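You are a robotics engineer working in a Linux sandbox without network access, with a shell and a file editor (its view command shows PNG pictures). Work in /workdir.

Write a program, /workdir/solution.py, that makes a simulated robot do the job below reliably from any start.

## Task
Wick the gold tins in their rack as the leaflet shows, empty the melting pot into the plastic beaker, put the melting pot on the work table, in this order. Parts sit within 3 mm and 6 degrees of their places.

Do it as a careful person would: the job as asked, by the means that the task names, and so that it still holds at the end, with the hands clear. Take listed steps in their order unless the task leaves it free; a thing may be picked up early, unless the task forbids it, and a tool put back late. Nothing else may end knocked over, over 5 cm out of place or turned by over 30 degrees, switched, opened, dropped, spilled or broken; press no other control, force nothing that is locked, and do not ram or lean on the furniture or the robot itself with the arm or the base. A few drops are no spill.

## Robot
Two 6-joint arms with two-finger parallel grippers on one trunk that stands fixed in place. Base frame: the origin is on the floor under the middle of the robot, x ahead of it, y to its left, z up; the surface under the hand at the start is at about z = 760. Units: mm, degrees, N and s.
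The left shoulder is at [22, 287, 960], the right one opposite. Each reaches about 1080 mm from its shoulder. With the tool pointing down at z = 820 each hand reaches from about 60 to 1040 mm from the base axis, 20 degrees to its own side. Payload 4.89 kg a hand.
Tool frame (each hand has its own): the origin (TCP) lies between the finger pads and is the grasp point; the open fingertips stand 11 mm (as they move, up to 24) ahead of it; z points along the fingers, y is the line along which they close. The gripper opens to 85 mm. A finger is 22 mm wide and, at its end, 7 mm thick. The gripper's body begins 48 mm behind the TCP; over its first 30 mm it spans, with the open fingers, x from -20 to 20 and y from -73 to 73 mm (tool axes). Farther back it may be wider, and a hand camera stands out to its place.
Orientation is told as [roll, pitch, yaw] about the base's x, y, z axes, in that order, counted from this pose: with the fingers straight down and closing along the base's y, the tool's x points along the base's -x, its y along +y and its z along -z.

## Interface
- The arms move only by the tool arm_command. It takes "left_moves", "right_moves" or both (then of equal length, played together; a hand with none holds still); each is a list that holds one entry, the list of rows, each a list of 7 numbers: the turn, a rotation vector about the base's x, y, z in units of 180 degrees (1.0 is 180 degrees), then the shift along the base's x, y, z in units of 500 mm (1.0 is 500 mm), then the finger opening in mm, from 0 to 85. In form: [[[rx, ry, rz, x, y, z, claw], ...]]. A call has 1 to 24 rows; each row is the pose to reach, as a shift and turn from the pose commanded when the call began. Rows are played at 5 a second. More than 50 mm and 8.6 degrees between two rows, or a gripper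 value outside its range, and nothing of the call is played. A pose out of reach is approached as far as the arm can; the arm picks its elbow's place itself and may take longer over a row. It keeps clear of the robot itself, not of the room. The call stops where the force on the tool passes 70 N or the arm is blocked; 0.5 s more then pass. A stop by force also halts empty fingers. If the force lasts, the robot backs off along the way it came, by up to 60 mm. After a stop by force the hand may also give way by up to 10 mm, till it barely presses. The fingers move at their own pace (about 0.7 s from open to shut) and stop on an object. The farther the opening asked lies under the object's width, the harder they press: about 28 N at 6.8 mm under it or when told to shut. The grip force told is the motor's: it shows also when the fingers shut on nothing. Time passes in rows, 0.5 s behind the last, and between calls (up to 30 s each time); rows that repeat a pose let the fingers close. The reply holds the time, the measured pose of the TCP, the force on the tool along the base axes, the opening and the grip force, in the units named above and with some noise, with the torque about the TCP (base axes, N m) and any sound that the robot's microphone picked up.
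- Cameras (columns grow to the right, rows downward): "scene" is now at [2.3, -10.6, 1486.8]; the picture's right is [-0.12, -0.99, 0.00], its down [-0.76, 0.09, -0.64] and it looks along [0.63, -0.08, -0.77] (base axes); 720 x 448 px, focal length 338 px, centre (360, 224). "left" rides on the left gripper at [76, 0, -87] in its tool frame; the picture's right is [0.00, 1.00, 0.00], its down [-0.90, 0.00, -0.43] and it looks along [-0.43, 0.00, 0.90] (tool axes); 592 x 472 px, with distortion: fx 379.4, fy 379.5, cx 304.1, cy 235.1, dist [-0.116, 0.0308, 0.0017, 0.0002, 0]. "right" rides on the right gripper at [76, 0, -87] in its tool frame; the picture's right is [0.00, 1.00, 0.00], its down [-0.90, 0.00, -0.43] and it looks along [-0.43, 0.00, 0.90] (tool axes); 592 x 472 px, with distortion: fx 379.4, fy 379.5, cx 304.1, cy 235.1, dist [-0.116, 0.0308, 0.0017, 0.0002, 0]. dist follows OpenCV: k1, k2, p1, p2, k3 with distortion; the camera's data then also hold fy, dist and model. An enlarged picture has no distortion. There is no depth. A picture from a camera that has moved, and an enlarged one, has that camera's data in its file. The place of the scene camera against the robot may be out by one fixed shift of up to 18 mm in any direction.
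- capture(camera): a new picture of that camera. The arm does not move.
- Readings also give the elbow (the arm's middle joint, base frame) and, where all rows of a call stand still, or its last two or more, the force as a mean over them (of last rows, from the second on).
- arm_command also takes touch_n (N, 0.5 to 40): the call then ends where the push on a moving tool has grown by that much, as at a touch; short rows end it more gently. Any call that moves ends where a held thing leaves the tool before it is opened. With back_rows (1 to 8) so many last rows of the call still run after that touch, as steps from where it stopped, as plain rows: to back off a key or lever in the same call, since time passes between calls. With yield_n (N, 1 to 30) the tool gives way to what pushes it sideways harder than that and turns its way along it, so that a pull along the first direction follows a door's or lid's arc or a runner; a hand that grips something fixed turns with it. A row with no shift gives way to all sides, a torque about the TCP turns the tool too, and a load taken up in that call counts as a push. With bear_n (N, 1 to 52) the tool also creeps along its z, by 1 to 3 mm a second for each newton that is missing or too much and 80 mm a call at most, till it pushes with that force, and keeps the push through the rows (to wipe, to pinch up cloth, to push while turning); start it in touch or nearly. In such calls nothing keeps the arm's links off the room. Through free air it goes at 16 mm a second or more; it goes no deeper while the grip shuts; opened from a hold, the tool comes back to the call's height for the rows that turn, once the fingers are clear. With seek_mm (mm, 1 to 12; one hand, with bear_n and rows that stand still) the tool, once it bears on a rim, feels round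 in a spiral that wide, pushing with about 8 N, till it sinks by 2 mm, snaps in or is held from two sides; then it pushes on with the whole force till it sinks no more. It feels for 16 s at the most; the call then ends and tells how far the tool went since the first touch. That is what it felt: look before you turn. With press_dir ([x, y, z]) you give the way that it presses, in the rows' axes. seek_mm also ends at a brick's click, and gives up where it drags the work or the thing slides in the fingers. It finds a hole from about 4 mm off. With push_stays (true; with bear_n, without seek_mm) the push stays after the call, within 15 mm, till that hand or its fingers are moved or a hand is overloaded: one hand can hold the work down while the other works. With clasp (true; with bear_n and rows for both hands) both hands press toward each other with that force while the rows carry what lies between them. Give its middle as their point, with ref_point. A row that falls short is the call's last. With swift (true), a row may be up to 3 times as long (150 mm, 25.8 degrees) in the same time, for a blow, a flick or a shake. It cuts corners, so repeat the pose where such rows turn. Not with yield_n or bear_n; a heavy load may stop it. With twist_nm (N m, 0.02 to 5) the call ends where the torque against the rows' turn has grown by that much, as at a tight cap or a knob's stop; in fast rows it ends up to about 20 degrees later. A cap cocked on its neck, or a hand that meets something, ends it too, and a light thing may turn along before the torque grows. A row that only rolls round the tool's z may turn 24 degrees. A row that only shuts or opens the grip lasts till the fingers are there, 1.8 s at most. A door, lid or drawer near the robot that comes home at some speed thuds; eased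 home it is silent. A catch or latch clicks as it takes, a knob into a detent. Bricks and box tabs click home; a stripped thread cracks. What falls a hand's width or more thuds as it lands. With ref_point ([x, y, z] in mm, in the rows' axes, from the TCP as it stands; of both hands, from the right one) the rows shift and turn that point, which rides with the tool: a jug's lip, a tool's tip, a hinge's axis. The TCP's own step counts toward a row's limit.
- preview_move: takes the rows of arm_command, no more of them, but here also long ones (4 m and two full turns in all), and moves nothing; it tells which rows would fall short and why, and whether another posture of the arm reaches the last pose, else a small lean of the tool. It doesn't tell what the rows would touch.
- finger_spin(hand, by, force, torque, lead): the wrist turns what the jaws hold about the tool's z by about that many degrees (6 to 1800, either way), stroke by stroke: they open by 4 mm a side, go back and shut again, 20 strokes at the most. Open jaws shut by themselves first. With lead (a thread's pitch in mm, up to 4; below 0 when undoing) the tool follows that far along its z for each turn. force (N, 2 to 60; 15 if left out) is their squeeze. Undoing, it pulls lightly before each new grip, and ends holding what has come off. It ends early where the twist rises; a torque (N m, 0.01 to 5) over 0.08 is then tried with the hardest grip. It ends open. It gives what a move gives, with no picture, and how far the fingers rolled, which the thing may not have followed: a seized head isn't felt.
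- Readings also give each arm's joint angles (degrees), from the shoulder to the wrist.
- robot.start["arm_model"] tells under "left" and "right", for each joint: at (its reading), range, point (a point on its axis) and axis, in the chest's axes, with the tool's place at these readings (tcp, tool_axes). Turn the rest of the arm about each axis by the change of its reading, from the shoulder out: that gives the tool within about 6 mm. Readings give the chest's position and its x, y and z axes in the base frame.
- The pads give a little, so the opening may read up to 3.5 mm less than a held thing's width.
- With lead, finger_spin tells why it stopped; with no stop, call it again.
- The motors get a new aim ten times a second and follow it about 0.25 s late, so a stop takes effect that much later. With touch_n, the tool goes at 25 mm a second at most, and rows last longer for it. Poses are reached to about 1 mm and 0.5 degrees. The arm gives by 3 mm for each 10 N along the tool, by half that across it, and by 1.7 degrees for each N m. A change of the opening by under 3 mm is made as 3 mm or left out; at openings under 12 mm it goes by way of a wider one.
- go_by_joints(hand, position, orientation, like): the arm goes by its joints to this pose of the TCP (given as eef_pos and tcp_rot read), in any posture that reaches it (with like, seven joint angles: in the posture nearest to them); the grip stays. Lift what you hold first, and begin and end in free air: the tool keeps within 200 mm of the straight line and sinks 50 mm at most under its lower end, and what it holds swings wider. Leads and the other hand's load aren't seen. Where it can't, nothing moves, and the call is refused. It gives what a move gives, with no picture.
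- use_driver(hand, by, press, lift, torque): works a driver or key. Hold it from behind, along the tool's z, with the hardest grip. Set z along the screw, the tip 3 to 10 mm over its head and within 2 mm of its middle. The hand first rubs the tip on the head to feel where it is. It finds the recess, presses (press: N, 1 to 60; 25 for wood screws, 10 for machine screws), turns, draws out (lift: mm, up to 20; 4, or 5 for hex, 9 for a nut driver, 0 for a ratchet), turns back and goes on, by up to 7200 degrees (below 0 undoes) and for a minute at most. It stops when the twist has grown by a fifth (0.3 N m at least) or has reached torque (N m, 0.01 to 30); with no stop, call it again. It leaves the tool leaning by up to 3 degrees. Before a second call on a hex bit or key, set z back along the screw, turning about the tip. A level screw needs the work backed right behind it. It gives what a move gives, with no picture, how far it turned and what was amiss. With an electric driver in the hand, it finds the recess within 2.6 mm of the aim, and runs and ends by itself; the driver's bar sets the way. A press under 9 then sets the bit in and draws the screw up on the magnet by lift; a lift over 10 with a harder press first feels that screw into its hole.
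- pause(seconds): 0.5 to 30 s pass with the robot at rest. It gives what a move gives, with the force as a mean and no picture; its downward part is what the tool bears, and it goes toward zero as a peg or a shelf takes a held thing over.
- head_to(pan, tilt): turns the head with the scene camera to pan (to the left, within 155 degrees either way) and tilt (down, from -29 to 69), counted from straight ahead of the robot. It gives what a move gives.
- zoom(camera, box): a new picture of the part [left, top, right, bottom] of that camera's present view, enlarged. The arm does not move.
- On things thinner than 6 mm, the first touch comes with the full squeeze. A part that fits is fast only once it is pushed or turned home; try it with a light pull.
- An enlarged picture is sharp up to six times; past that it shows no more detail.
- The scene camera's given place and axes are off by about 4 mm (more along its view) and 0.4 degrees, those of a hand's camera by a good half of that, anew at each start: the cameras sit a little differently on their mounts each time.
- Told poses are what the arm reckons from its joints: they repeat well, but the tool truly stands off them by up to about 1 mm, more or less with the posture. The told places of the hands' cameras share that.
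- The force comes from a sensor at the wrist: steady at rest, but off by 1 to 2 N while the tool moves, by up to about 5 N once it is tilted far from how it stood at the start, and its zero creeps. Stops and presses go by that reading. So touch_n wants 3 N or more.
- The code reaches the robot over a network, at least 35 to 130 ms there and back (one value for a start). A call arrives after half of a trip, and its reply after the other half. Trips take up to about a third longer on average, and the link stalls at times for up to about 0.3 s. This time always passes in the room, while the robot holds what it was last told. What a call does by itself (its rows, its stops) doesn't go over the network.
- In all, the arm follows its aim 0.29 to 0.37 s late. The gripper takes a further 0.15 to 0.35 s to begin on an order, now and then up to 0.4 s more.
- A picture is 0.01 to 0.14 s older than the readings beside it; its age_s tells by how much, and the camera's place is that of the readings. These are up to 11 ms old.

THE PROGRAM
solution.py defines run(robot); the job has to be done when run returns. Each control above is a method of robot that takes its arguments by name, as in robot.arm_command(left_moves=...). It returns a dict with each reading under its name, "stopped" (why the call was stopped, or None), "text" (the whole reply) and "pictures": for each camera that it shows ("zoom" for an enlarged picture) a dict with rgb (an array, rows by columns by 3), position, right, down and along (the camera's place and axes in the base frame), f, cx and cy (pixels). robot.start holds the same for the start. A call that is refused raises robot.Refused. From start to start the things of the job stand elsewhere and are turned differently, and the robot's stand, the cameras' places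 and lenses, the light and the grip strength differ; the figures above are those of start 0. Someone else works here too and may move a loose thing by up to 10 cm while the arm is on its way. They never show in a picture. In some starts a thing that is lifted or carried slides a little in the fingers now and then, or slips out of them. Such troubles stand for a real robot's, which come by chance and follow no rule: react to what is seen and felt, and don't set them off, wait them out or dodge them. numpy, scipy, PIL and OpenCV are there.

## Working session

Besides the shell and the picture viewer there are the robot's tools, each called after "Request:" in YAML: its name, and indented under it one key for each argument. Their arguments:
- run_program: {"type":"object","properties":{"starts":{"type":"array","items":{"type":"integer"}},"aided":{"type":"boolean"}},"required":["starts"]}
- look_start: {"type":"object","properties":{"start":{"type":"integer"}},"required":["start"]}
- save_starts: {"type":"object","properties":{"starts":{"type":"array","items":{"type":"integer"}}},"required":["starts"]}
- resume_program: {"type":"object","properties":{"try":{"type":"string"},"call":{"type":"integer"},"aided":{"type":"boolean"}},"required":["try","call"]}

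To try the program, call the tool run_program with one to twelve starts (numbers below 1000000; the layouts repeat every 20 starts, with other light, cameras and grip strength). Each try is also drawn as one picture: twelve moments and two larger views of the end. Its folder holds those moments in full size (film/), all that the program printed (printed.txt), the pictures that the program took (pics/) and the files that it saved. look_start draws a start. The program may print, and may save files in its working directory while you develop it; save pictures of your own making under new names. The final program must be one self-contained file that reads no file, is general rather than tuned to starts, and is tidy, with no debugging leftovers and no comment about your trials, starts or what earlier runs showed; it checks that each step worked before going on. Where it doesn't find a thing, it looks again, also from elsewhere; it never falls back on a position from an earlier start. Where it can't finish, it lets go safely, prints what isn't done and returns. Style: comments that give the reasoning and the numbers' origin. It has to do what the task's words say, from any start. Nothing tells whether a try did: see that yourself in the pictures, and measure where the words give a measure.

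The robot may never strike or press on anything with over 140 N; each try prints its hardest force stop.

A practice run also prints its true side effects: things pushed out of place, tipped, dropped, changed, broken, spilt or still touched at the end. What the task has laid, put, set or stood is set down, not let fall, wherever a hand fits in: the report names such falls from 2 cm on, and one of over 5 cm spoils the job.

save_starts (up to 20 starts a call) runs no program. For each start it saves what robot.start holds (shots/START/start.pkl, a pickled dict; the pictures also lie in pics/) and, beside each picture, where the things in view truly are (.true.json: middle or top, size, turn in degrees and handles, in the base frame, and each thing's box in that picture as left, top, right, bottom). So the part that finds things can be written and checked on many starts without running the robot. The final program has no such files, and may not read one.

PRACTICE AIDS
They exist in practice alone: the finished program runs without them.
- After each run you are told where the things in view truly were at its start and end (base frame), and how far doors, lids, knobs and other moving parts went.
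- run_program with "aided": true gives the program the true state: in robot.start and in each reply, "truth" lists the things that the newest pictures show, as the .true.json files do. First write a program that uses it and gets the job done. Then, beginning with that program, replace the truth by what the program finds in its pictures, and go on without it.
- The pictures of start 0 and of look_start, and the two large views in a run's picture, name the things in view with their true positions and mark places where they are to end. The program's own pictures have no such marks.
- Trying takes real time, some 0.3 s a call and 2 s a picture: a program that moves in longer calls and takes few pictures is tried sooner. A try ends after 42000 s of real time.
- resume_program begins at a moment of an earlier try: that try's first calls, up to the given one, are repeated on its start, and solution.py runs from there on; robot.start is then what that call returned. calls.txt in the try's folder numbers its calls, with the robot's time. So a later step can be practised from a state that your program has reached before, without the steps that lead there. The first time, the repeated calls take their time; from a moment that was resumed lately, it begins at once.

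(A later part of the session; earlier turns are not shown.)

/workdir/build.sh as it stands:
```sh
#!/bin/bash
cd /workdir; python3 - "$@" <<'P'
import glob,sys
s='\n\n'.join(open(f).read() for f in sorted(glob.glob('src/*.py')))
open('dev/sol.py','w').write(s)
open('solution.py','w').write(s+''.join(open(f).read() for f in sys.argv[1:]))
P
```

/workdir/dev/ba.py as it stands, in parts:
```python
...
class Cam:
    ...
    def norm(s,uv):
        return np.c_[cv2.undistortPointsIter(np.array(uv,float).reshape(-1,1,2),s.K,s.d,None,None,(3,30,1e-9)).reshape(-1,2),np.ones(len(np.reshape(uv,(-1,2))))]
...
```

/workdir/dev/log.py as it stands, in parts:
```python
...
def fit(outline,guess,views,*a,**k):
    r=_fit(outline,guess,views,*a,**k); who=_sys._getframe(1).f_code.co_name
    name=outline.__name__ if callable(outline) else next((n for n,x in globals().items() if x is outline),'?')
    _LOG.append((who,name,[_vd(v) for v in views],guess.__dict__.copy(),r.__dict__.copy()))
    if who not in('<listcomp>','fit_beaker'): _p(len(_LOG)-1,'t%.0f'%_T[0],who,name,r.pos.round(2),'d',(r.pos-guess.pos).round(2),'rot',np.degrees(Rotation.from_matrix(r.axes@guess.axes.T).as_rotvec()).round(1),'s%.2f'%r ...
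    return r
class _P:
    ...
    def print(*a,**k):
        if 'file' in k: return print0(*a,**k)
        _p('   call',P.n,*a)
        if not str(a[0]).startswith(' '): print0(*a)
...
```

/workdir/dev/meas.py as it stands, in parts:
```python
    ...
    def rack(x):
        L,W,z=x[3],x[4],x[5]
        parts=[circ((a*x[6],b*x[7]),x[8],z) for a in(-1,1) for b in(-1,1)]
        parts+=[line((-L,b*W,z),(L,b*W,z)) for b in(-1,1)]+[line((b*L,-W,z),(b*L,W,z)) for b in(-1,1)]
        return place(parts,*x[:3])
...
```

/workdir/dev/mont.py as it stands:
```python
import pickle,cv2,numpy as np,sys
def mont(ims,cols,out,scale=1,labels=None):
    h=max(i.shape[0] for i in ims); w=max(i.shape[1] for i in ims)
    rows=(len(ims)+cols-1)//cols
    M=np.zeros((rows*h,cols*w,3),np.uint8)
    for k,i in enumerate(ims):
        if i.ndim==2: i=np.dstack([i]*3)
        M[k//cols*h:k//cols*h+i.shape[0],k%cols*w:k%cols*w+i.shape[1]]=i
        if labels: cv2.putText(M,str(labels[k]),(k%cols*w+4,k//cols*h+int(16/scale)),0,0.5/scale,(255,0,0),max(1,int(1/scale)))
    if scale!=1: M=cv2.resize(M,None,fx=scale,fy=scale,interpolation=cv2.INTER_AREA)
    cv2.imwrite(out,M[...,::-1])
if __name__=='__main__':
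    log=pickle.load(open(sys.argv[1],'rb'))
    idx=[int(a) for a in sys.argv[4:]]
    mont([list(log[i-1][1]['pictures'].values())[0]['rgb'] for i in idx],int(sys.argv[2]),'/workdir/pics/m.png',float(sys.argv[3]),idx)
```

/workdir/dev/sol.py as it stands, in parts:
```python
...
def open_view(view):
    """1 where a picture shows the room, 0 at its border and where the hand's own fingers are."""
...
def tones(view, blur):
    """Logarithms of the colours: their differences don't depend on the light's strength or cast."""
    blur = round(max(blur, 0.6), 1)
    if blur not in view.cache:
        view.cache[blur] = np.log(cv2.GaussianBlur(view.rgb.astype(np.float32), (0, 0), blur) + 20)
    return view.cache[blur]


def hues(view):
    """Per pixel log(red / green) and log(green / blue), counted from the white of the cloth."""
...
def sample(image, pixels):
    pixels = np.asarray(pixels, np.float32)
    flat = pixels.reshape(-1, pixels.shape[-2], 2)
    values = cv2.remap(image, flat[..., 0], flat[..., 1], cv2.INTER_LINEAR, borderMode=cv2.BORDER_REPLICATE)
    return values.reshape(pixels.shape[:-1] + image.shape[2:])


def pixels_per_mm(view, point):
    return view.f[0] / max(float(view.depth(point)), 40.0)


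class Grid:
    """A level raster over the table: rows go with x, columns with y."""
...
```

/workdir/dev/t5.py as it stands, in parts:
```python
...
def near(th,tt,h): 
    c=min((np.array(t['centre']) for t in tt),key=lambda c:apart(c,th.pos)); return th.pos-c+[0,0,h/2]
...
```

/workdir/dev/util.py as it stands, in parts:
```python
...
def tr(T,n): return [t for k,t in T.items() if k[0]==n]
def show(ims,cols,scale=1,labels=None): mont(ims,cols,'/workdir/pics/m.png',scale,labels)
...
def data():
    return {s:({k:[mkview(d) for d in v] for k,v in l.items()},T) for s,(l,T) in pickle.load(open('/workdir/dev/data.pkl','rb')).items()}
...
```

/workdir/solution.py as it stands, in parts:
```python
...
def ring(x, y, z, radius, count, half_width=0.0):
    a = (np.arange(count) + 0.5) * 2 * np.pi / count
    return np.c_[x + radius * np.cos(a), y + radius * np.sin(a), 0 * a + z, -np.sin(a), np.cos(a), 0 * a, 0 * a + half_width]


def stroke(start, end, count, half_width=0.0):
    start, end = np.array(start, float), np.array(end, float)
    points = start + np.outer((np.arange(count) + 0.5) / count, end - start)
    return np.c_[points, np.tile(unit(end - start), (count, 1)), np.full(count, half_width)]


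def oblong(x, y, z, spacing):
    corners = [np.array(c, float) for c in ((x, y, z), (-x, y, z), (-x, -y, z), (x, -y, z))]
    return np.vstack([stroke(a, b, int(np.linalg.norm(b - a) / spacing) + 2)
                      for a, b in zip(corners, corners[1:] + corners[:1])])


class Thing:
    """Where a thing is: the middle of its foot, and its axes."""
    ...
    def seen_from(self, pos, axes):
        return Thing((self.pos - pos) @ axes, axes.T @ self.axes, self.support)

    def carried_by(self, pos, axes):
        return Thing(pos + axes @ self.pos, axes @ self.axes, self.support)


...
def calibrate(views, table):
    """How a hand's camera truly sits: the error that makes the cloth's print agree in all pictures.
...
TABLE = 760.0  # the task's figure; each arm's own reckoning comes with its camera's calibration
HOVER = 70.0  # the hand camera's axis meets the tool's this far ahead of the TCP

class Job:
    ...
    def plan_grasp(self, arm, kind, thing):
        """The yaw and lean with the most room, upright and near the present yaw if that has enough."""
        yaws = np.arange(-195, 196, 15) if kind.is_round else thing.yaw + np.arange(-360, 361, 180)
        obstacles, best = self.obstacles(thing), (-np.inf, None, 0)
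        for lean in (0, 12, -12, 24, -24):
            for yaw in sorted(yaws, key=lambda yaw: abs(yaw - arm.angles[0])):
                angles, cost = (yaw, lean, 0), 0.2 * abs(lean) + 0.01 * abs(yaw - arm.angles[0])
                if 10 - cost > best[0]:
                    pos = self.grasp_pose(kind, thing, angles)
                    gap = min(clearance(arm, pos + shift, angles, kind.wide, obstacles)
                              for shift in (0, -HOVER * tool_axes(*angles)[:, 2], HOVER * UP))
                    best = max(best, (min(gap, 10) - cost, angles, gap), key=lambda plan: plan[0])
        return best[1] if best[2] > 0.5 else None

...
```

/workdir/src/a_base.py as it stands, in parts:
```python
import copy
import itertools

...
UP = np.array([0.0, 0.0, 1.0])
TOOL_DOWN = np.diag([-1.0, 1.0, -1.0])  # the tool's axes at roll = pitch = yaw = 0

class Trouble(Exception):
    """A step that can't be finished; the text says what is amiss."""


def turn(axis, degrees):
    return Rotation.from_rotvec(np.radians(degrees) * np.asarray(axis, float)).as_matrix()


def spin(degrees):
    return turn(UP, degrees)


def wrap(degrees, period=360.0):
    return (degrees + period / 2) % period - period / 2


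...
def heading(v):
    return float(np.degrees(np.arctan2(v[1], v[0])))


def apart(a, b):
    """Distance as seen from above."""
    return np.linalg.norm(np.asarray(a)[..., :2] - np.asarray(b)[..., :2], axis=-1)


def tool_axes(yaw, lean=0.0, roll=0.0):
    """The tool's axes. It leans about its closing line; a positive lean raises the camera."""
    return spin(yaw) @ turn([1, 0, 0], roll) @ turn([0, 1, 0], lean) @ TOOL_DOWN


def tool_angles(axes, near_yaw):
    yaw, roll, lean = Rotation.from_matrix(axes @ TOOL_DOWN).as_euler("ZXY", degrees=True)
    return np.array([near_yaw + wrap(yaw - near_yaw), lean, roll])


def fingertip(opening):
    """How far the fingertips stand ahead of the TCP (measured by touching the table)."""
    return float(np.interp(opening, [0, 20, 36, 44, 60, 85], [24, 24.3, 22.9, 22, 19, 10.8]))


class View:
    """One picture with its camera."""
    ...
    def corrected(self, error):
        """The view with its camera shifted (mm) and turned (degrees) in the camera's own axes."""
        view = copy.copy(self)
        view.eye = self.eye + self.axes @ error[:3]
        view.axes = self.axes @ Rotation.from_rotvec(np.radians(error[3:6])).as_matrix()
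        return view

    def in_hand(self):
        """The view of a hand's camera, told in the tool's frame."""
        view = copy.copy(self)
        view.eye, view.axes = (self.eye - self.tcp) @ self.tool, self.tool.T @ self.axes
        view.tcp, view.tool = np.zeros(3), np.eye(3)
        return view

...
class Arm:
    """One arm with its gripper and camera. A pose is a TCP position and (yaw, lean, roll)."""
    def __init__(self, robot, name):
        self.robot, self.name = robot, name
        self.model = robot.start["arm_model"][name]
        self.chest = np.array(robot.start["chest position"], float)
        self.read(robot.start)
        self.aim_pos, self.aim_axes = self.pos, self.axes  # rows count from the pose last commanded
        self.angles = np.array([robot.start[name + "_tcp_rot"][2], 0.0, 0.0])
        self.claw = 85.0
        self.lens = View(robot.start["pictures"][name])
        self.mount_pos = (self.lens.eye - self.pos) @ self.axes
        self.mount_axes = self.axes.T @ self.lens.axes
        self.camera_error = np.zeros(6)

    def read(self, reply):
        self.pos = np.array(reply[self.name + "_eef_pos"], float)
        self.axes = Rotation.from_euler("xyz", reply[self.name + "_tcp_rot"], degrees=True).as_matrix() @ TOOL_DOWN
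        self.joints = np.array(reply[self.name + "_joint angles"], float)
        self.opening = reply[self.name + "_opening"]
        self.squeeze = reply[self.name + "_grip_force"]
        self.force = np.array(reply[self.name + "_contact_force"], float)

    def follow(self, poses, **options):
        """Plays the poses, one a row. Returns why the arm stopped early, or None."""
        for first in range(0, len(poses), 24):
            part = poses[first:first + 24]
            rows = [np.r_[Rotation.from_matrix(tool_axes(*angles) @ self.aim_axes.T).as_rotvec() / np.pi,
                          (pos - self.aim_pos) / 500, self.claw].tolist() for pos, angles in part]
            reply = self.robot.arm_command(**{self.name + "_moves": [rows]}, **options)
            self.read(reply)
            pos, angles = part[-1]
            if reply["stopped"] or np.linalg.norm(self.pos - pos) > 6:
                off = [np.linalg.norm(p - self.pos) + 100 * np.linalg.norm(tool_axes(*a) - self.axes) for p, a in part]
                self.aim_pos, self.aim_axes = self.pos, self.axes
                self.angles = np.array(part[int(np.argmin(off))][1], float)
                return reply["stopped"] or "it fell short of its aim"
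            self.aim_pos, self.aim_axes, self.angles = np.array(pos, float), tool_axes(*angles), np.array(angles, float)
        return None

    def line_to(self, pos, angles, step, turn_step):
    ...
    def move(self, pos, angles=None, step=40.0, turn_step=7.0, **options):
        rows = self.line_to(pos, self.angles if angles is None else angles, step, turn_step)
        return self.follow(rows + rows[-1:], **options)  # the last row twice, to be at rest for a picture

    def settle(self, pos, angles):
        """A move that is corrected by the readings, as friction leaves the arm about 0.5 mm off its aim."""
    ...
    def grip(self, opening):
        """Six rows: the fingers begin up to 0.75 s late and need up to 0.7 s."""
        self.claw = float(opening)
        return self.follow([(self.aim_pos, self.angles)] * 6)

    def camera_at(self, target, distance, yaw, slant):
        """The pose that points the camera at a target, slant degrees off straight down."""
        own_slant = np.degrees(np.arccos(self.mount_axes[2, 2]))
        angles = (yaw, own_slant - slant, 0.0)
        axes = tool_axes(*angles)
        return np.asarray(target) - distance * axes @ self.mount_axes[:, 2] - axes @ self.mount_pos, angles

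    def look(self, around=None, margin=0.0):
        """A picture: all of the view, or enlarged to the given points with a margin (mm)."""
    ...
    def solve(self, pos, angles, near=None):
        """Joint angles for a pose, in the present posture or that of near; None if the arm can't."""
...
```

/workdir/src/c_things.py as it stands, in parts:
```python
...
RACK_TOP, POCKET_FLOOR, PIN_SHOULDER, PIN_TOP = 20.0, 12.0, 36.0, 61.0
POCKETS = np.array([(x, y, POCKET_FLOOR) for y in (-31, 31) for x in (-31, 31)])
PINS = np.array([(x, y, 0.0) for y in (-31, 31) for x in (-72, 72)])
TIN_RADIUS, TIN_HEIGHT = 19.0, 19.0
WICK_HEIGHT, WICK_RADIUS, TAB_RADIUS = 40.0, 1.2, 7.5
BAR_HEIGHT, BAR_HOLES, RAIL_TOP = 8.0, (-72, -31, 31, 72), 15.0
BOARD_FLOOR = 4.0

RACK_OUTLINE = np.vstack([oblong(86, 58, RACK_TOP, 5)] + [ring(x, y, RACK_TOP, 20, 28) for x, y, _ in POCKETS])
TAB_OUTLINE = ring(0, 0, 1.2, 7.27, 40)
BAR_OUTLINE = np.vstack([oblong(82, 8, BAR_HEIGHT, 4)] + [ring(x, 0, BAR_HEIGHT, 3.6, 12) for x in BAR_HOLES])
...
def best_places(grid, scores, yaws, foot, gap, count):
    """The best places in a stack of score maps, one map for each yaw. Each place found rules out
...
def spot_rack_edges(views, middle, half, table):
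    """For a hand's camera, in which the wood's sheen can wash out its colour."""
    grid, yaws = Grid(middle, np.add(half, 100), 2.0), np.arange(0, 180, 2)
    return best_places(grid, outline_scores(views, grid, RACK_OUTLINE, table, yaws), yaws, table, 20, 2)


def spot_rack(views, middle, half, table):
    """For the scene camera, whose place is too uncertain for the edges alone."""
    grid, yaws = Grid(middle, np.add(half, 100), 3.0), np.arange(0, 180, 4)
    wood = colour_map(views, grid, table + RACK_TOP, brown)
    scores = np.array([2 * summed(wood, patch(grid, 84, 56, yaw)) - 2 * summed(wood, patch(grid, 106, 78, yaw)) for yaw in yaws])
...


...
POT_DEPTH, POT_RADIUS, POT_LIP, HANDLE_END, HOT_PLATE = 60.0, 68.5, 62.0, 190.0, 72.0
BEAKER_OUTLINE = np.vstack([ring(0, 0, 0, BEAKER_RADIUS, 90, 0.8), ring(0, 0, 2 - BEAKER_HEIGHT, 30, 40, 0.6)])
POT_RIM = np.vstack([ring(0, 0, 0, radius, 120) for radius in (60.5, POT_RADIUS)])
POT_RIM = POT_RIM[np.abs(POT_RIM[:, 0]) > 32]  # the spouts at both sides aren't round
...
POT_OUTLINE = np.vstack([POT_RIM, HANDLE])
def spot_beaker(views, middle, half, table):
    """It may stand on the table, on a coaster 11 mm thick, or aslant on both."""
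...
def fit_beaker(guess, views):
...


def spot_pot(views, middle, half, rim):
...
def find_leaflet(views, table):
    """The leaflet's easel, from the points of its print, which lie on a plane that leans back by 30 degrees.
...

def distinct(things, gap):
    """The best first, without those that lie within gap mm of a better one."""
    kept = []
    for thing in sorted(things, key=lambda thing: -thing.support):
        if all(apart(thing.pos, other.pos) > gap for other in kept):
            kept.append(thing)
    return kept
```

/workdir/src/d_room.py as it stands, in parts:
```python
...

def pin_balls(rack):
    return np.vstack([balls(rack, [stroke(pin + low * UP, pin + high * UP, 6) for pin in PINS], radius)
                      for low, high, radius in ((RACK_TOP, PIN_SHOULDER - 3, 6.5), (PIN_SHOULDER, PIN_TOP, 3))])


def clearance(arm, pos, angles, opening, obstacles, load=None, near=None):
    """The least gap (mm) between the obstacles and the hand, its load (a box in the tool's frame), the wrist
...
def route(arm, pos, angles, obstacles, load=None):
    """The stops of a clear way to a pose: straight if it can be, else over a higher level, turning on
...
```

View /workdir/pics/m.png

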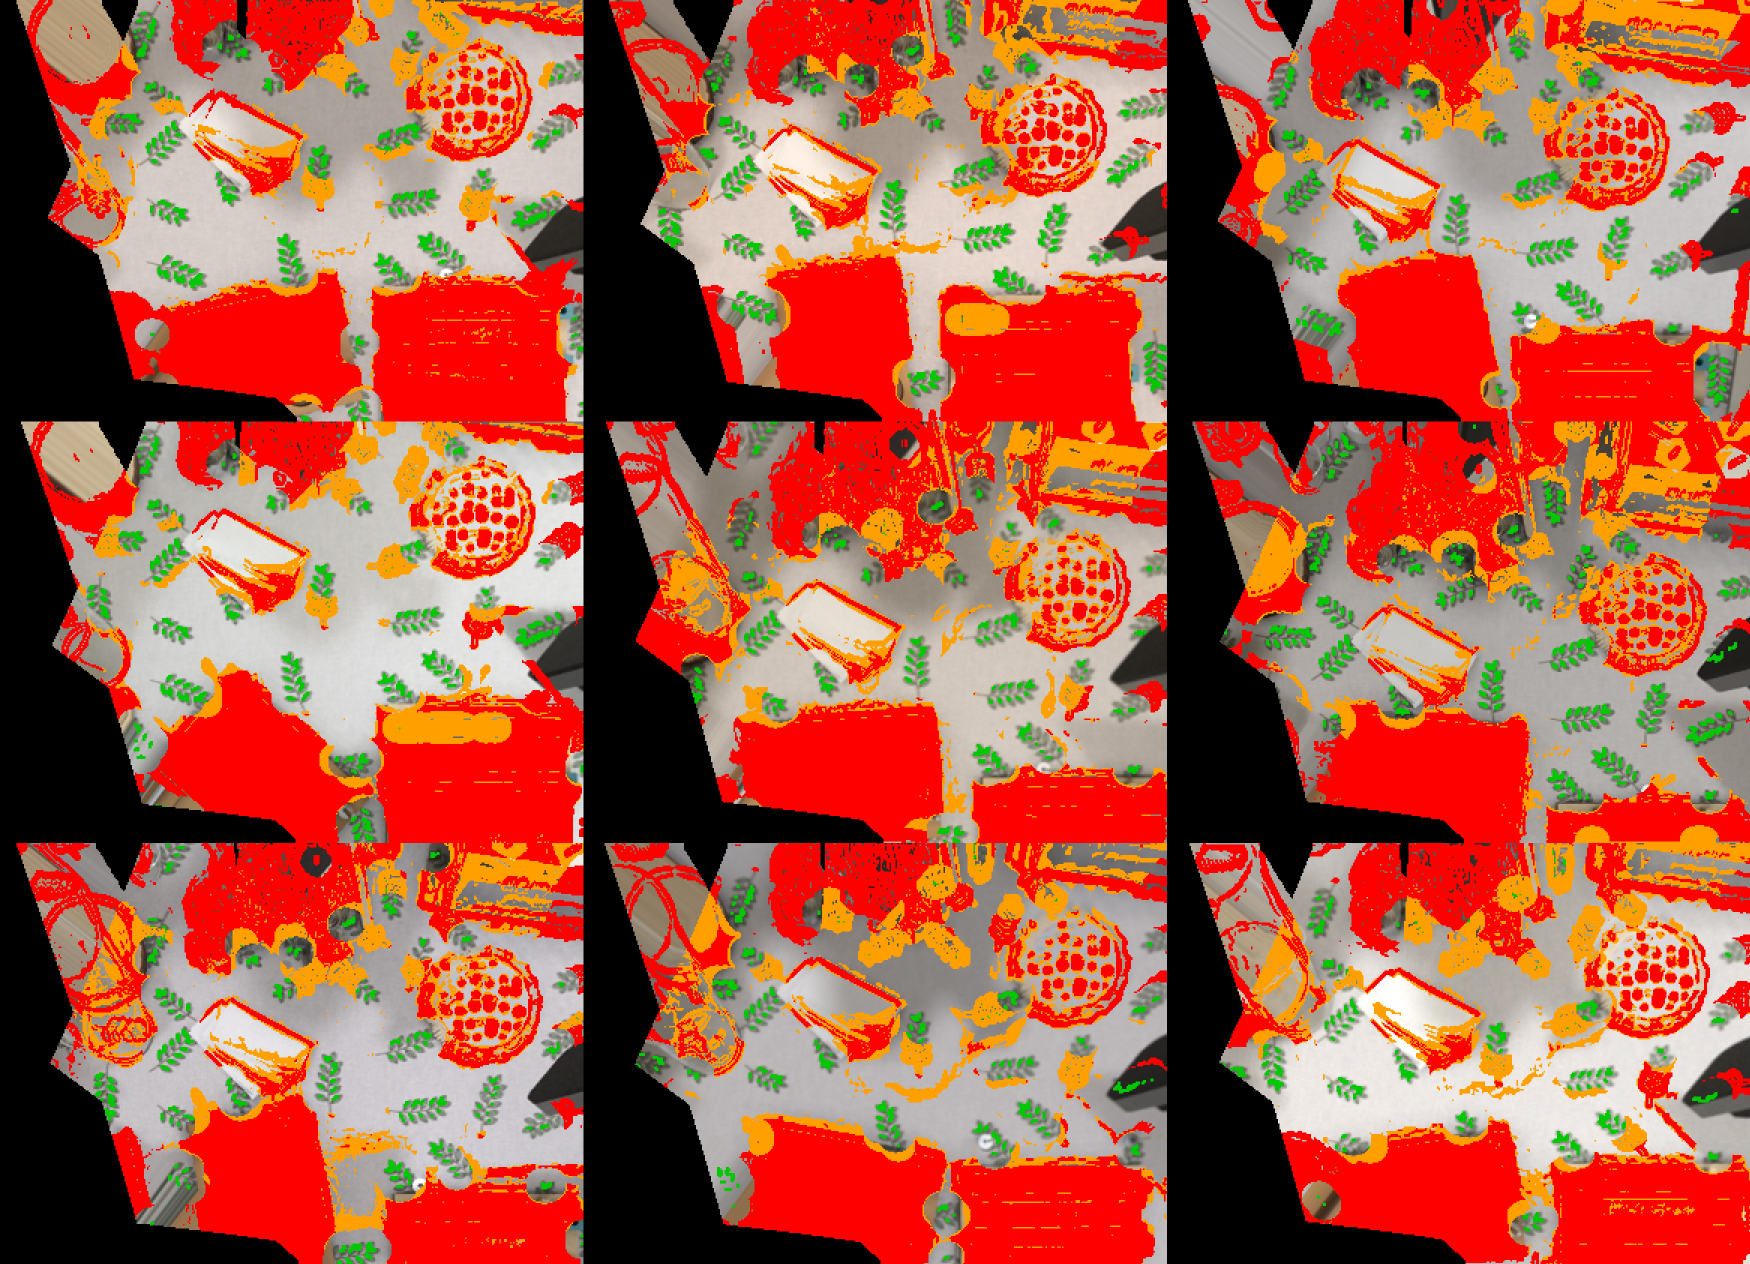

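```bash
cd /workdir/dev && cat > t11.py <<'E'
from util import *
def disc(mm, cell):
    return cv2.getStructuringElement(cv2.MORPH_ELLIPSE, (int(mm / cell) | 1,) * 2)
def free_cloth(views, grid, table):
    foreign = seen = leaves = 0
    for view in views:
        pixels = grid.pixels(view, table)
        image = sample(tones(view, 0.5 * grid.cell * pixels_per_mm(view, np.r_[grid.middle, table])), pixels)
        visible = cv2.erode(sample(open_view(view), pixels), disc(16, grid.cell)) > 0.99
        ground = cv2.morphologyEx(image, cv2.MORPH_CLOSE, disc(24, grid.cell))
        red, green, blue = cv2.split(ground - image)
        leaf = ((green > 0.15) & (red > green + 0.015) & (blue > green + 0.04)).astype(np.uint8)
        leaf = cv2.morphologyEx(leaf, cv2.MORPH_OPEN, np.ones((2, 2), np.uint8))
        slope = np.hypot(*np.gradient(image.mean(-1), grid.cell))
        hue = cv2.blur(sample(hues(view), pixels), (3, 3))
        odd = (slope > 0.012) & (cv2.dilate(leaf, disc(30, grid.cell)) == 0) | (hue[..., 0] > 0.1) & (green < 0.15) | (hue[..., 0] < -0.3)
        foreign, seen, leaves = foreign + (odd & visible), seen + visible, leaves + leaf * visible
    taken = (foreign > 0.6 * seen) | (seen == 0)
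    taken = cv2.blur(taken.astype(np.float32), (5, 5)) > 0.3
    room = cv2.distanceTransform(np.pad(~taken, 1).astype(np.uint8), cv2.DIST_L2, 5)[1:-1, 1:-1] * grid.cell
    return foreign, seen, leaves,taken,room
D=data(); ims=[]
for s in list(D)[:9]:
    L,T=D[s]; rack=np.array(tr(T,'wicking rack')[0]['centre'])
    vs=L['free']
    g=Grid(rack+[150,-30,0],(210,290),1.5)
    votes,seen,leaves,taken,room=free_cloth(vs,g,760)
    v=vs[0]; im=sample(v.rgb,g.pixels(v,760)).copy()
    im[leaves>0]=(0,200,0); im[(votes>0)&(votes<seen)]=(255,160,0); im[taken]=(255,0,0);  im[seen==0]=0
    at=np.unravel_index(room.argmax(),room.shape); cv2.circle(im,(int(at[1]),int(at[0])),int(room.max()/1.5),(0,0,255)); print(s,g.xy[at]-rack[:2],room.max())
    ims.append(im[::-1,::-1])
show(ims,3,1.2)
E
python3 t11.py
```

```text
22 [ 163.5 -105. ] 80.61163
26 [156. -93.] 68.63489
24 [  96. -117.] 68.00699
25 [ 157.5 -111. ] 84.483734
27 [  79.5 -156. ] 66.24884
29 [  52.5 -163.5] 63.0
32 [ 130.5 -112.5] 70.40698
33 [ 108.  -178.5] 61.481384
35 [ 112.5 -171. ] 60.28604
```

View /workdir/pics/m.png

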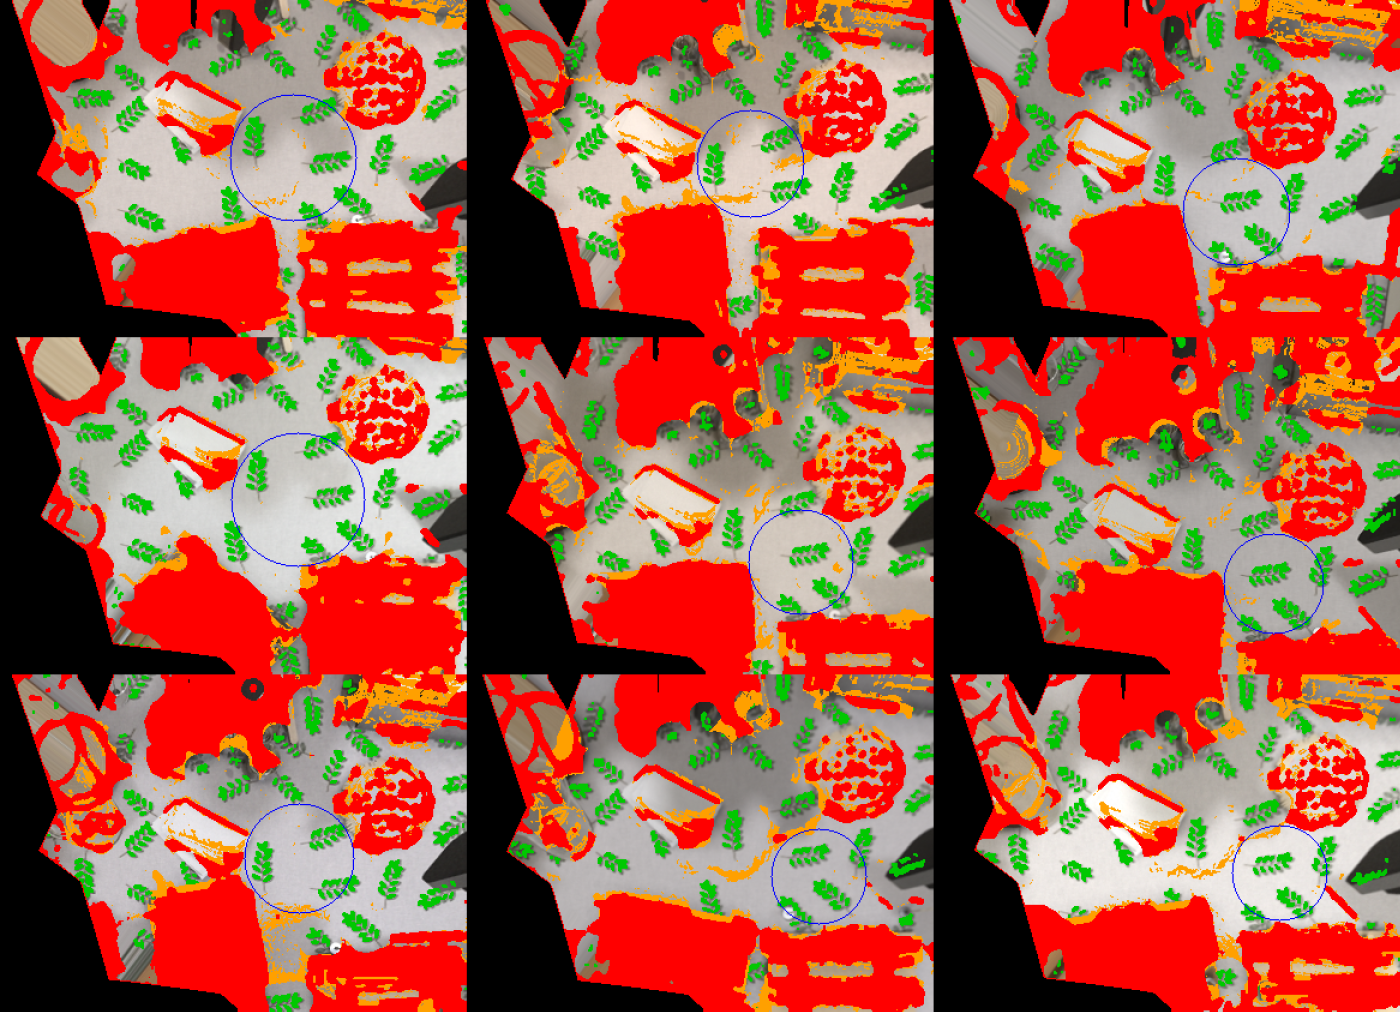

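```bash
cd /workdir && python3 - <<'E'
import re
p='src/a_base.py'; s=open(p).read()
s=s.replace('''def turn(axis, degrees):''','''class Lost(Trouble):
    """The held thing has left the fingers."""


def turn(axis, degrees):''',1)
s=s.replace('''                self.angles = np.array(part[int(np.argmin(off))][1], float)
                return reply["stopped"] or "it fell short of its aim"
''','''                self.angles = np.array(part[int(np.argmin(off))][1], float)
                if "left the tool" in (reply["stopped"] or ""):
                    raise Lost(f"the {self.name} hand lost its load")
                return reply["stopped"] or "it fell short of its aim"
''')
s=s.replace('''    def camera_at(self, target, distance, yaw, slant):
        """The pose that points the camera at a target, slant degrees off straight down."""
        own_slant = np.degrees(np.arccos(self.mount_axes[2, 2]))
        angles = (yaw, own_slant - slant, 0.0)
''','''    def weigh(self):
        """The upward force on the resting tool."""
        self.read(self.robot.pause(seconds=0.8))
        return self.force[2]

    def flip(self, pos, angles):
        """Turns the wrist over on the way to a pose, so that the hand can point ahead with its camera on top."""
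        joints = self.solve(pos, angles, FLIPPED)
        if joints is None:
            raise Trouble(f"the {self.name} arm can't turn its wrist over")
        rot = Rotation.from_matrix(tool_axes(*angles) @ TOOL_DOWN).as_euler("xyz", degrees=True)
        reply = self.robot.go_by_joints(hand=self.name, position=np.array(pos, float).tolist(), orientation=rot.tolist(),
                                        like=joints.tolist())
        self.read(reply)
        if reply["stopped"]:
            raise Trouble(f"the {self.name} arm was stopped while turning its wrist over")
        self.aim_pos, self.aim_axes, self.angles = self.pos, self.axes, np.array(angles, float)
        self.flipped = True

    def camera_at(self, target, distance, yaw, slant):
        """The pose that points the camera at a target, slant degrees off straight down towards the yaw."""
        own_slant = np.degrees(np.arccos(self.mount_axes[2, 2]))
        angles = (yaw + 180, own_slant + slant, 0.0) if self.flipped else (yaw, own_slant - slant, 0.0)
''')
s=s.replace('''        self.claw = 85.0
        self.lens''','''        self.claw, self.flipped = 85.0, False
        self.lens''')
s=s.replace('''

class Trouble(''','''FLIPPED = (0, 0, 0, 110, 0, -90, 0)  # joint angles of a posture with the wrist turned over


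class Trouble(''',1).replace("yaw = 0FLIPPED","yaw = 0\nFLIPPED")
open(p,'w').write(s)

p='src/c_things.py'; s=open(p).read()
s=s.replace('''RACK_OUTLINE = np.vstack([oblong(86, 58, RACK_TOP, 5)] + [ring(x, y, RACK_TOP, 20, 28) for x, y, _ in POCKETS])
''','''RACK_EDGE = oblong(86, 58, RACK_TOP, 5)
RACK_OUTLINE = np.vstack([RACK_EDGE] + [ring(x, y, RACK_TOP, 20, 28) for x, y, _ in POCKETS])
FILLED_RACK_OUTLINE = np.vstack([RACK_EDGE] + [ring(x, y, PIN_SHOULDER, 6.5, 12) for x, y, _ in PINS])
''')
s=s.replace('''def distinct(things''','''def bare_cloth(views, grid, table):
    """For each place of the raster, how far it is to the nearest thing that isn't cloth.

    The cloth is smooth and white but for its green sprigs, so a warm colour or a sharp edge away from
    any green is something else. Most views have to agree, as the arm's shadow has edges too.
    """
    def disc(mm):
        return cv2.getStructuringElement(cv2.MORPH_ELLIPSE, (int(mm / grid.cell) | 1,) * 2)

    foreign = seen = sprigs = 0
    for view in views:
        pixels = grid.pixels(view, table)
        image = sample(tones(view, 0.5 * grid.cell * pixels_per_mm(view, np.r_[grid.middle, table])), pixels)
        visible = cv2.erode(sample(open_view(view), pixels), disc(16)) > 0.99
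        red, green, blue = cv2.split(cv2.morphologyEx(image, cv2.MORPH_CLOSE, disc(24)) - image)  # darker than around
        leaf = ((green > 0.15) & (red > green + 0.015) & (blue > green + 0.04)).astype(np.uint8)
        leaf = cv2.morphologyEx(leaf, cv2.MORPH_OPEN, np.ones((2, 2), np.uint8))
        edge = (np.hypot(*np.gradient(image.mean(-1), grid.cell)) > 0.012) & (cv2.dilate(leaf, disc(30)) == 0)
        warmth = cv2.blur(sample(hues(view), pixels)[..., 0], (3, 3))
        odd = edge | (warmth > 0.1) & (green < 0.15) | (warmth < -0.3)
        foreign, seen, sprigs = foreign + (odd & visible), seen + visible, sprigs + leaf * visible
    taken = cv2.blur(((foreign > 0.6 * seen) | (seen == 0)).astype(np.float32), (5, 5)) > 0.3
    room = cv2.distanceTransform(np.pad(~taken, 1).astype(np.uint8), cv2.DIST_L2, 5)[1:-1, 1:-1] * grid.cell
    return room * cv2.dilate((sprigs > 0).astype(np.uint8), disc(110))  # white without sprigs may be paper


def distinct(things''')
open(p,'w').write(s)
E
cat > src/e_job.py <<'E'
# ---------------------------------------------------------------- what is where

class Kind:
    """How a kind of part is seen, held and seated."""

    def __init__(self, name, outline, half_size, spot, least_score, levels, wide, shut, grip_height, seats, slack):
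        self.name, self.outline, self.spot, self.least_score = name, outline, spot, least_score
        self.half_size = np.array(half_size, float)
        self.is_round = half_size[0] == half_size[1]
        self.levels = levels  # the heights that it may stand at: (beside the rack, on the rack)
        self.wide, self.shut = wide, shut  # the openings to come down with and to hold with
        self.grip_height = grip_height  # of the fingertips over the part's foot
        self.seats, self.slack = [tuple(seat) for seat in seats], slack

    def corners(self, thing):
        return thing.at((np.array(list(itertools.product((-1, 1), (-1, 1), (0, 2))))) * self.half_size)

    def balls(self, thing):
        if self is WICK:
            return balls(thing, [stroke((0, 0, 0), (0, 0, WICK_HEIGHT), 10)], 4)
        top = 2 * self.half_size[2]
        return balls(thing, [ring(0, 0, top, TIN_RADIUS, 30) if self.is_round else oblong(*self.half_size[:2], top, 4)], 0)


# A tin is foil: the jaws are asked for just 2 mm under its width. They take its upper 8 mm, as it sinks
# 8 mm into the rack. A wick is taken by its top, so the fingers stay over the tin and hide little of the tab.
# A wick has 2.4 mm of play in the bar's hole, and gets half of that as its slack.
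TIN = Kind("tin", tin_outline, (TIN_RADIUS, TIN_RADIUS, TIN_HEIGHT / 2), spot_tins, 0.7,
           ((BOARD_FLOOR,), (POCKET_FLOOR, RACK_TOP)), 52, 35, 11, POCKETS, 2.5)
WICK = Kind("wick", wick_outline, (TAB_RADIUS, TAB_RADIUS, WICK_HEIGHT / 2), spot_wicks, 0.4,
            ((1.0,), (POCKET_FLOOR + 1, RACK_TOP)), 18, 0, 27, POCKETS + UP, 1.2)
BAR = Kind("bar", BAR_OUTLINE, (82, 8, BAR_HEIGHT / 2), spot_bars, 0.7,
           ((RAIL_TOP, 0.0), (PIN_SHOULDER,)), 30, 12, 0.5, [(0, y, PIN_SHOULDER) for y in (-31, 31)], 2.5)

TABLE = 760.0  # the task's figure; each arm's own reckoning comes with its camera's calibration


class Bench:
    """What is known of the table, how to find out more, and how to move over it."""

    def __init__(self, robot):
        self.robot = robot
        self.left, self.right = Arm(robot, "left"), Arm(robot, "right")
        self.table = {self.left: TABLE, self.right: TABLE}
        self.rack = self.beaker = self.pot = self.leaflet = None
        self.loose = {TIN: [], WICK: [], BAR: []}  # parts that wait
        self.placed = {TIN: {}, WICK: {}, BAR: {}}  # by seat, in the rack's frame
        self.store = {}  # where each kind of part was found

    # ------------------------------------------------------------ moving

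    def obstacles(self, *without):
        found = [np.zeros((0, 4))]
        for thing, shape in ((self.leaflet, leaflet_balls), (self.beaker, beaker_balls), (self.pot, pot_balls), (self.rack, rack_balls)):
            if thing is not None and thing not in without:
                found.append(shape(thing))
        for kind in self.loose:
            found += [kind.balls(thing) for thing in self.loose[kind] if thing not in without]
            found += [kind.balls(thing.carried_by(self.rack.pos, self.rack.axes)) for thing in self.placed[kind].values()]
        return np.vstack(found)

    def travel(self, arm, pos, angles, load=None, without=(), **pace):
        """Goes by a clear way; load is a box in the tool's frame."""
        stops = route(arm, pos, angles, self.obstacles(*without), load)
        if stops is None:
            raise Trouble(f"the {arm.name} arm has no clear way")
        for stop, turned in stops:
            if np.linalg.norm(stop - arm.aim_pos) + np.abs(turned - arm.angles).sum() > 0.01:
                stopped = arm.move(stop, turned, **pace)
                if stopped:
                    raise Trouble(f"the {arm.name} arm didn't get through: {stopped}")

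    def park(self, arm):
        """High up at its own side, out of the scene camera's view of the table and of the other arm's way."""
        arm.claw = 85.0
        side = 1 if arm is self.left else -1
        self.travel(arm, (480, 440 * side, TABLE + 420), (180, 50, 0) if arm.flipped else (0, 0, 0))

    def views_of(self, arm, target, stands, margin=None):
        """Pictures of a place from stands (distance, yaw, slant); those that the arm can't take are left out."""
        views = []
        for stand in stands:
            pos, angles = arm.camera_at(target, *stand)
            if clearance(arm, pos, angles, arm.claw, self.obstacles()) > 8:
                with contextlib.suppress(Trouble):
                    self.travel(arm, pos, angles)
                    views.append(arm.look() if margin is None else arm.look(target, margin))
        return views

    # ------------------------------------------------------------ finding things

    def overview(self):
        """Rough places from the scene camera, with the head turned further to each side if need be."""
        pan, tilt = self.robot.start["head pan, tilt"]
        for arm in (self.left, self.right):
            self.park(arm)
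        for shift in (0, 25, -25):
            if shift:
                self.robot.head_to(pan=pan + shift, tilt=tilt)
            views = [View(self.robot.capture(camera="scene")["pictures"]["scene"])]
            middle, half = (550, 0), (300, 520)  # what the hands can reach of the table
            rack = spot_rack(views, middle, half, TABLE)[0]
            if self.rack is None and rack.support > 0.72:
                self.rack = rack
            for kind in (TIN, BAR):
                things = kind.spot(views, middle, half, TABLE + kind.levels[0][0])[:len(kind.seats)]
                places = [thing.pos for thing in things if thing.support > kind.least_score]
                if places and kind not in self.store:
                    self.store[kind] = np.mean(places, 0)
            if self.rack is not None and len(self.store) == 2:
                self.store[WICK] = self.store[BAR] - [30, 0, 0]  # the wicks stand round the bars' board
                return spot_pot(views, (720, 250), 280, TABLE + HOT_PLATE + POT_DEPTH)[0]
        raise Trouble("the rack, the tins and the bars aren't all in sight")

    def calibrated(self, arm, views):
        result = calibrate(views, TABLE)
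        if result is None:
            raise Trouble(f"the {arm.name} camera sees too little of the cloth to measure with")
        arm.camera_error, self.table[arm] = result
        return [view.corrected(arm.camera_error) for view in views]

    def survey_left(self):
        """The left hand's camera measures itself, the tins, the pot and the beaker, all from well above them."""
        pot = self.overview()
        arm, tins = self.left, self.store[TIN]
        between = (tins + pot.pos) / 2 * [1, 1, 0] + [20, -30, TABLE + 60]
        back = self.views_of(arm, between + [0, 100, 0], [(420, 0, 15)])
        back += self.views_of(arm, between, [(400, 40, 38), (420, 0, 25), (400, -40, 38)])
        views = self.calibrated(arm, back + self.views_of(arm, tins, [(340, -60, 30), (300, 0, 20), (330, 70, 15)]))
        self.note(arm, TIN, views[len(back):], tins, 160)
        self.find_pot(views[:len(back)], between)
        self.find_beaker(arm, views[:len(back)], between, 0)

    def survey_right(self):
        """The right hand's camera measures the leaflet first, from above its top, as the wrist works close to it."""
        arm, board = self.right, self.store[WICK] * [1, 1, 0] + TABLE * UP
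        views = []
        for shift in ((60, -230, 130), (60, -330, 160), (160, -200, 160)):
            for along, stand in ((-50, (400, -30, 30)), (0, (400, -50, 45)), (60, (400, -75, 40))):
                views += self.views_of(arm, board + shift + [along, 0, 0], [stand])
            self.leaflet = find_leaflet(views, TABLE)
            if self.leaflet is not None:
                break
        else:
            raise Trouble("the leaflet isn't in sight, so the right arm can't keep clear of it")
        far = len(views)
        views = self.calibrated(arm, views + self.views_of(arm, board, [(330, -130, 35), (330, -90, 42), (330, -45, 42), (300, 0, 25)]))
        self.leaflet = find_leaflet(views[:far], self.table[arm]) or self.leaflet
        for kind in (BAR, WICK):
            self.note(arm, kind, views[far:], board, 160)

    def find_pot(self, views, middle):
        arm, rim = self.left, self.table[self.left] + HOT_PLATE + POT_DEPTH
        for shift in ((0, 0, 0), (100, 150, 0), (100, -100, 0), None):
            for guess in spot_pot(views, middle, 300, rim)[:2] if views else []:
                pot = fit(POT_OUTLINE, guess, views, (4, 4, 3, 0, 0, 3))
                if guess.support > 0.55 and pot.support > 0.4:
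                    self.pot = pot
                    return
            if shift is not None:
                views = self.views_of(arm, np.r_[middle[:2], rim] + shift, [(330, 25, 25), (330, -25, 25)])
        raise Trouble("the melting pot isn't in sight")

    def find_beaker(self, arm, views, middle, yaw):
        """The clear beaker shows only by its faint rim, so each likely place is looked at closely, towards
        about this yaw. Returns the last picture, from where the hand still is."""
        table = self.table[arm]
        for shift in ((0, 0, 0), (0, 120, 0), (0, -120, 0), None):
            guesses = spot_beaker(views, middle, 280, table) if views else []
            for guess in [g for g in guesses if g.support > 0.35 and apart(g.pos, self.pot.pos) > 95][:2]:
                close = self.views_of(arm, guess.pos - 30 * UP, [(300, yaw - 35, 30), (330, yaw + 35, 40)], 75)
                beaker = fit_beaker(guess, close) if close else None
                if beaker is not None and beaker.support > 0.42:
                    self.beaker = beaker
                    return close[-1]
            if shift is not None:
                stands = [(380, yaw + 35, 35), (360, yaw, 25), (380, yaw - 35, 35)]
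                views = self.views_of(arm, np.r_[middle[:2], table + 60] + shift, stands)
        raise Trouble("the beaker isn't in sight")

    def measure_rack(self, arm, view):
        """Measures the rack anew, as it is loose. False if the picture doesn't show it well enough."""
        outline = FILLED_RACK_OUTLINE if len(self.placed[TIN]) > 1 else RACK_OUTLINE
        rack = fit(outline, self.rack, [view], (4, 4, 2, 0, 0, 4), (3, 1.5, 0.8))
        if rack.support < 0.6:
            for guess in spot_rack_edges([view], self.rack.pos, 110, self.table[arm]):
                guess.axes = spin(self.rack.yaw + wrap(guess.yaw - self.rack.yaw, 180))
                rack = max(rack, fit(outline, guess, [view], (5, 5, 2, 0, 0, 5), (5, 2.5, 1.2, 0.8)), key=lambda r: r.support)
        if rack.support > 0.45:
            self.rack = rack
        return rack.support > 0.45

    def on_rack(self, pos):
        return bool((np.abs((pos - self.rack.pos) @ self.rack.axes)[:2] < (88, 60)).all())

    def sort(self, kind, thing):
        """Books a part as placed if it sits on a seat, else as waiting."""
        local = thing.seen_from(self.rack.pos, self.rack.axes)
        for seat in kind.seats:
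            in_line = kind.is_round or abs(wrap(local.yaw, 180)) < 3
            if apart(local.pos, seat) < kind.slack and abs(local.pos[2] - seat[2]) < 2.5 and local.tilt < 4 and in_line:
                self.placed[kind][seat] = local
                return
        self.loose[kind].append(thing)

    def note(self, arm, kind, views, middle, half):
        """Renews what is known of the parts of a kind within half mm of a place."""
        found = []
        for on_rack, levels in enumerate(kind.levels):
            for level in levels if views else ():
                for guess in kind.spot(views, middle, half, self.table[arm] + level):
                    if guess.support > kind.least_score and self.on_rack(guess.pos) == on_rack:
                        thing = fit(kind.outline, guess, views, (3, 3, 3, 0, 0, 0 if kind.is_round else 3))
                        found.append(Thing(thing.pos, thing.axes, guess.support))
        known = [self.rack.at(place) for place in list(self.placed[kind]) + list(PINS)]
        self.loose[kind] = [thing for thing in self.loose[kind] if np.abs(thing.pos - middle)[:2].max() > half - 10]
        for thing in distinct(found, 12):
            if all(apart(thing.pos, place) > 12 for place in known + [other.pos for other in self.loose[kind]]):
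                self.sort(kind, thing)

    def search(self, arm, kind, middle):
        arm.claw = 85.0
        middle = np.r_[middle[:2], self.table[arm]]
        views = self.views_of(arm, middle, [(330, yaw, slant) for yaw, slant in ((-100, 38), (-50, 38), (0, 25), (60, 20))])
        self.note(arm, kind, views, middle, 150)
E
cat > src/f_wicking.py <<'E'
# ---------------------------------------------------------------- wicking the tins

HOVER = 70.0  # the hand camera's axis meets the tool's this far ahead of the TCP
TIP = 12.0  # degrees by which a tin is tipped to enter its pocket


class Placer:
    """One arm bringing the parts of one kind to their seats."""

    def __init__(self, bench, arm, kind):
        self.bench, self.arm, self.kind = bench, arm, kind
        self.held = None  # the part in the hand, in the tool's frame

    def fill(self):
        bench, kind = self.bench, self.kind
        for attempt in range(len(kind.seats) + 10):
            if len(bench.placed[kind]) == len(kind.seats):
                return
            if not bench.loose[kind]:
                bench.search(self.arm, kind, bench.store[kind])
                continue
            thing = min(bench.loose[kind], key=lambda thing: apart(thing.pos, bench.rack.pos))
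            # The far seats first, so that nothing is carried over a placed part; but a part on the rack stays near.
            free = sorted((seat for seat in kind.seats if seat not in bench.placed[kind]),
                          key=lambda seat: apart(bench.rack.at(seat), thing.pos))
            seat = free[0 if bench.on_rack(thing.pos) else -1]
            try:
                self.fetch(thing)
                self.put(seat)
                self.inspect(seat)
            except Lost as lost:
                print("  lost", lost, self.arm.pos)
                self.held = None
                bench.search(self.arm, kind, self.arm.pos)
        raise Trouble(f"only {len(bench.placed[kind])} of the {len(kind.seats)} {kind.name}s are in place")

    # ------------------------------------------------------------ taking a part

    def grasp_pose(self, thing, angles):
        axes = tool_axes(*angles)
        tips = thing.pos + UP * (self.kind.grip_height + 11 * abs(axes[2, 0]))  # a leaning fingertip has a lower corner
        return tips - fingertip(self.kind.shut) * axes[:, 2]

    def plan_grasp(self, thing):
        """The yaw and lean with the most room, upright and near the present yaw if that has enough."""
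        arm, kind = self.arm, self.kind
        yaws = np.arange(-195, 196, 15) if kind.is_round else thing.yaw + np.arange(-360, 361, 180)
        obstacles, best = self.bench.obstacles(thing), (-np.inf, None, 0)
        for lean in (0, 12, -12, 24, -24):
            for yaw in sorted(yaws, key=lambda yaw: abs(yaw - arm.angles[0])):
                angles, cost = (yaw, lean, 0), 0.2 * abs(lean) + 0.01 * abs(yaw - arm.angles[0])
                if 10 - cost > best[0]:
                    pos = self.grasp_pose(thing, angles)
                    gap = min(clearance(arm, pos + shift, angles, kind.wide, obstacles)
                              for shift in (0, -HOVER * tool_axes(*angles)[:, 2], HOVER * UP))
                    best = max(best, (min(gap, 10) - cost, angles, gap), key=lambda plan: plan[0])
        if best[2] < 0.5:
            raise Trouble(f"there is no room to grip a {kind.name}")
        return best[1]

    def fetch(self, thing):
        bench, arm, kind = self.bench, self.arm, self.kind
        angles = self.plan_grasp(thing)
        arm.claw = kind.wide
        bench.travel(arm, self.grasp_pose(thing, angles) - HOVER * tool_axes(*angles)[:, 2], angles)
        bench.loose[kind].remove(thing)
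        # One picture tells the depth less well than the several that found the part.
        seen = fit(kind.outline, thing, [arm.look(kind.corners(thing), 10)], (3, 3, 0, 0, 0, 0 if kind.is_round else 3))
        if seen.support < 0.6:
            raise Lost(f"a {kind.name} has been moved")
        if not kind.is_round:
            angles = (angles[0] + wrap(seen.yaw - thing.yaw, 180), angles[1], 0)
        pos = self.grasp_pose(seen, angles)
        arm.settle(pos - 30 * tool_axes(*angles)[:, 2], angles)
        if not arm.move(pos, step=4.0, touch_n=4.0):
            arm.grip(kind.shut)
            self.held = seen.seen_from(arm.pos, arm.axes)
            self.held.pos[1] = 0  # the pads have centred it
        arm.move(pos + HOVER * UP, step=20.0)
        print("  grip", arm.opening, arm.squeeze, np.round(angles))
        if self.held is None or arm.opening < kind.shut + 1:
            raise Lost(f"the fingers missed a {kind.name}")

    def measure_held(self):
        """Measures the part in the hand anew, as it may have slid."""
        arm, kind = self.arm, self.kind
        view = arm.look(kind.corners(self.held.carried_by(arm.pos, arm.axes)), 14).in_hand()
        # A wick shows little but its tab, which tells neither depth nor tilt.
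        leeway = {TIN: (3, 1, 3, 1, 5, 0), WICK: (3, 1, 0, 0, 0, 0), BAR: (3, 1, 3, 1, 5, 2)}[kind]
        outline = held_tin_outline if kind is TIN else kind.outline
        best = fit(outline, self.held, [view], leeway)
        if best.support < 0.7:
            for along, down, pitch in itertools.product((-10, -5, 0, 5, 10), (0, 6), (0,) if kind is WICK else (-15, 0, 15)):
                guess = Thing(self.held.pos + [along, 0, down], turn([0, 1, 0], pitch) @ self.held.axes)
                best = max(best, fit(outline, guess, [view], leeway), key=lambda thing: thing.support)
        if arm.opening < kind.shut + 1:
            raise Lost(f"a {kind.name} has slipped out")
        if best.support < 0.45:
            raise Trouble(f"the {kind.name} in the hand can't be made out")
        self.held = best

    # ------------------------------------------------------------ seating it

    def pose_for(self, foot, yaw, tip=0.0):
        """The tool's pose, near this yaw, that has the held part's foot at a place: upright, or tipped."""
        axes = spin(yaw - tool_angles(self.held.axes.T, 0)[0]) @ self.held.axes.T
        if not self.kind.is_round:
            axes = spin(wrap(self.bench.rack.yaw - heading(axes @ self.held.axes[:, 0]), 180)) @ axes
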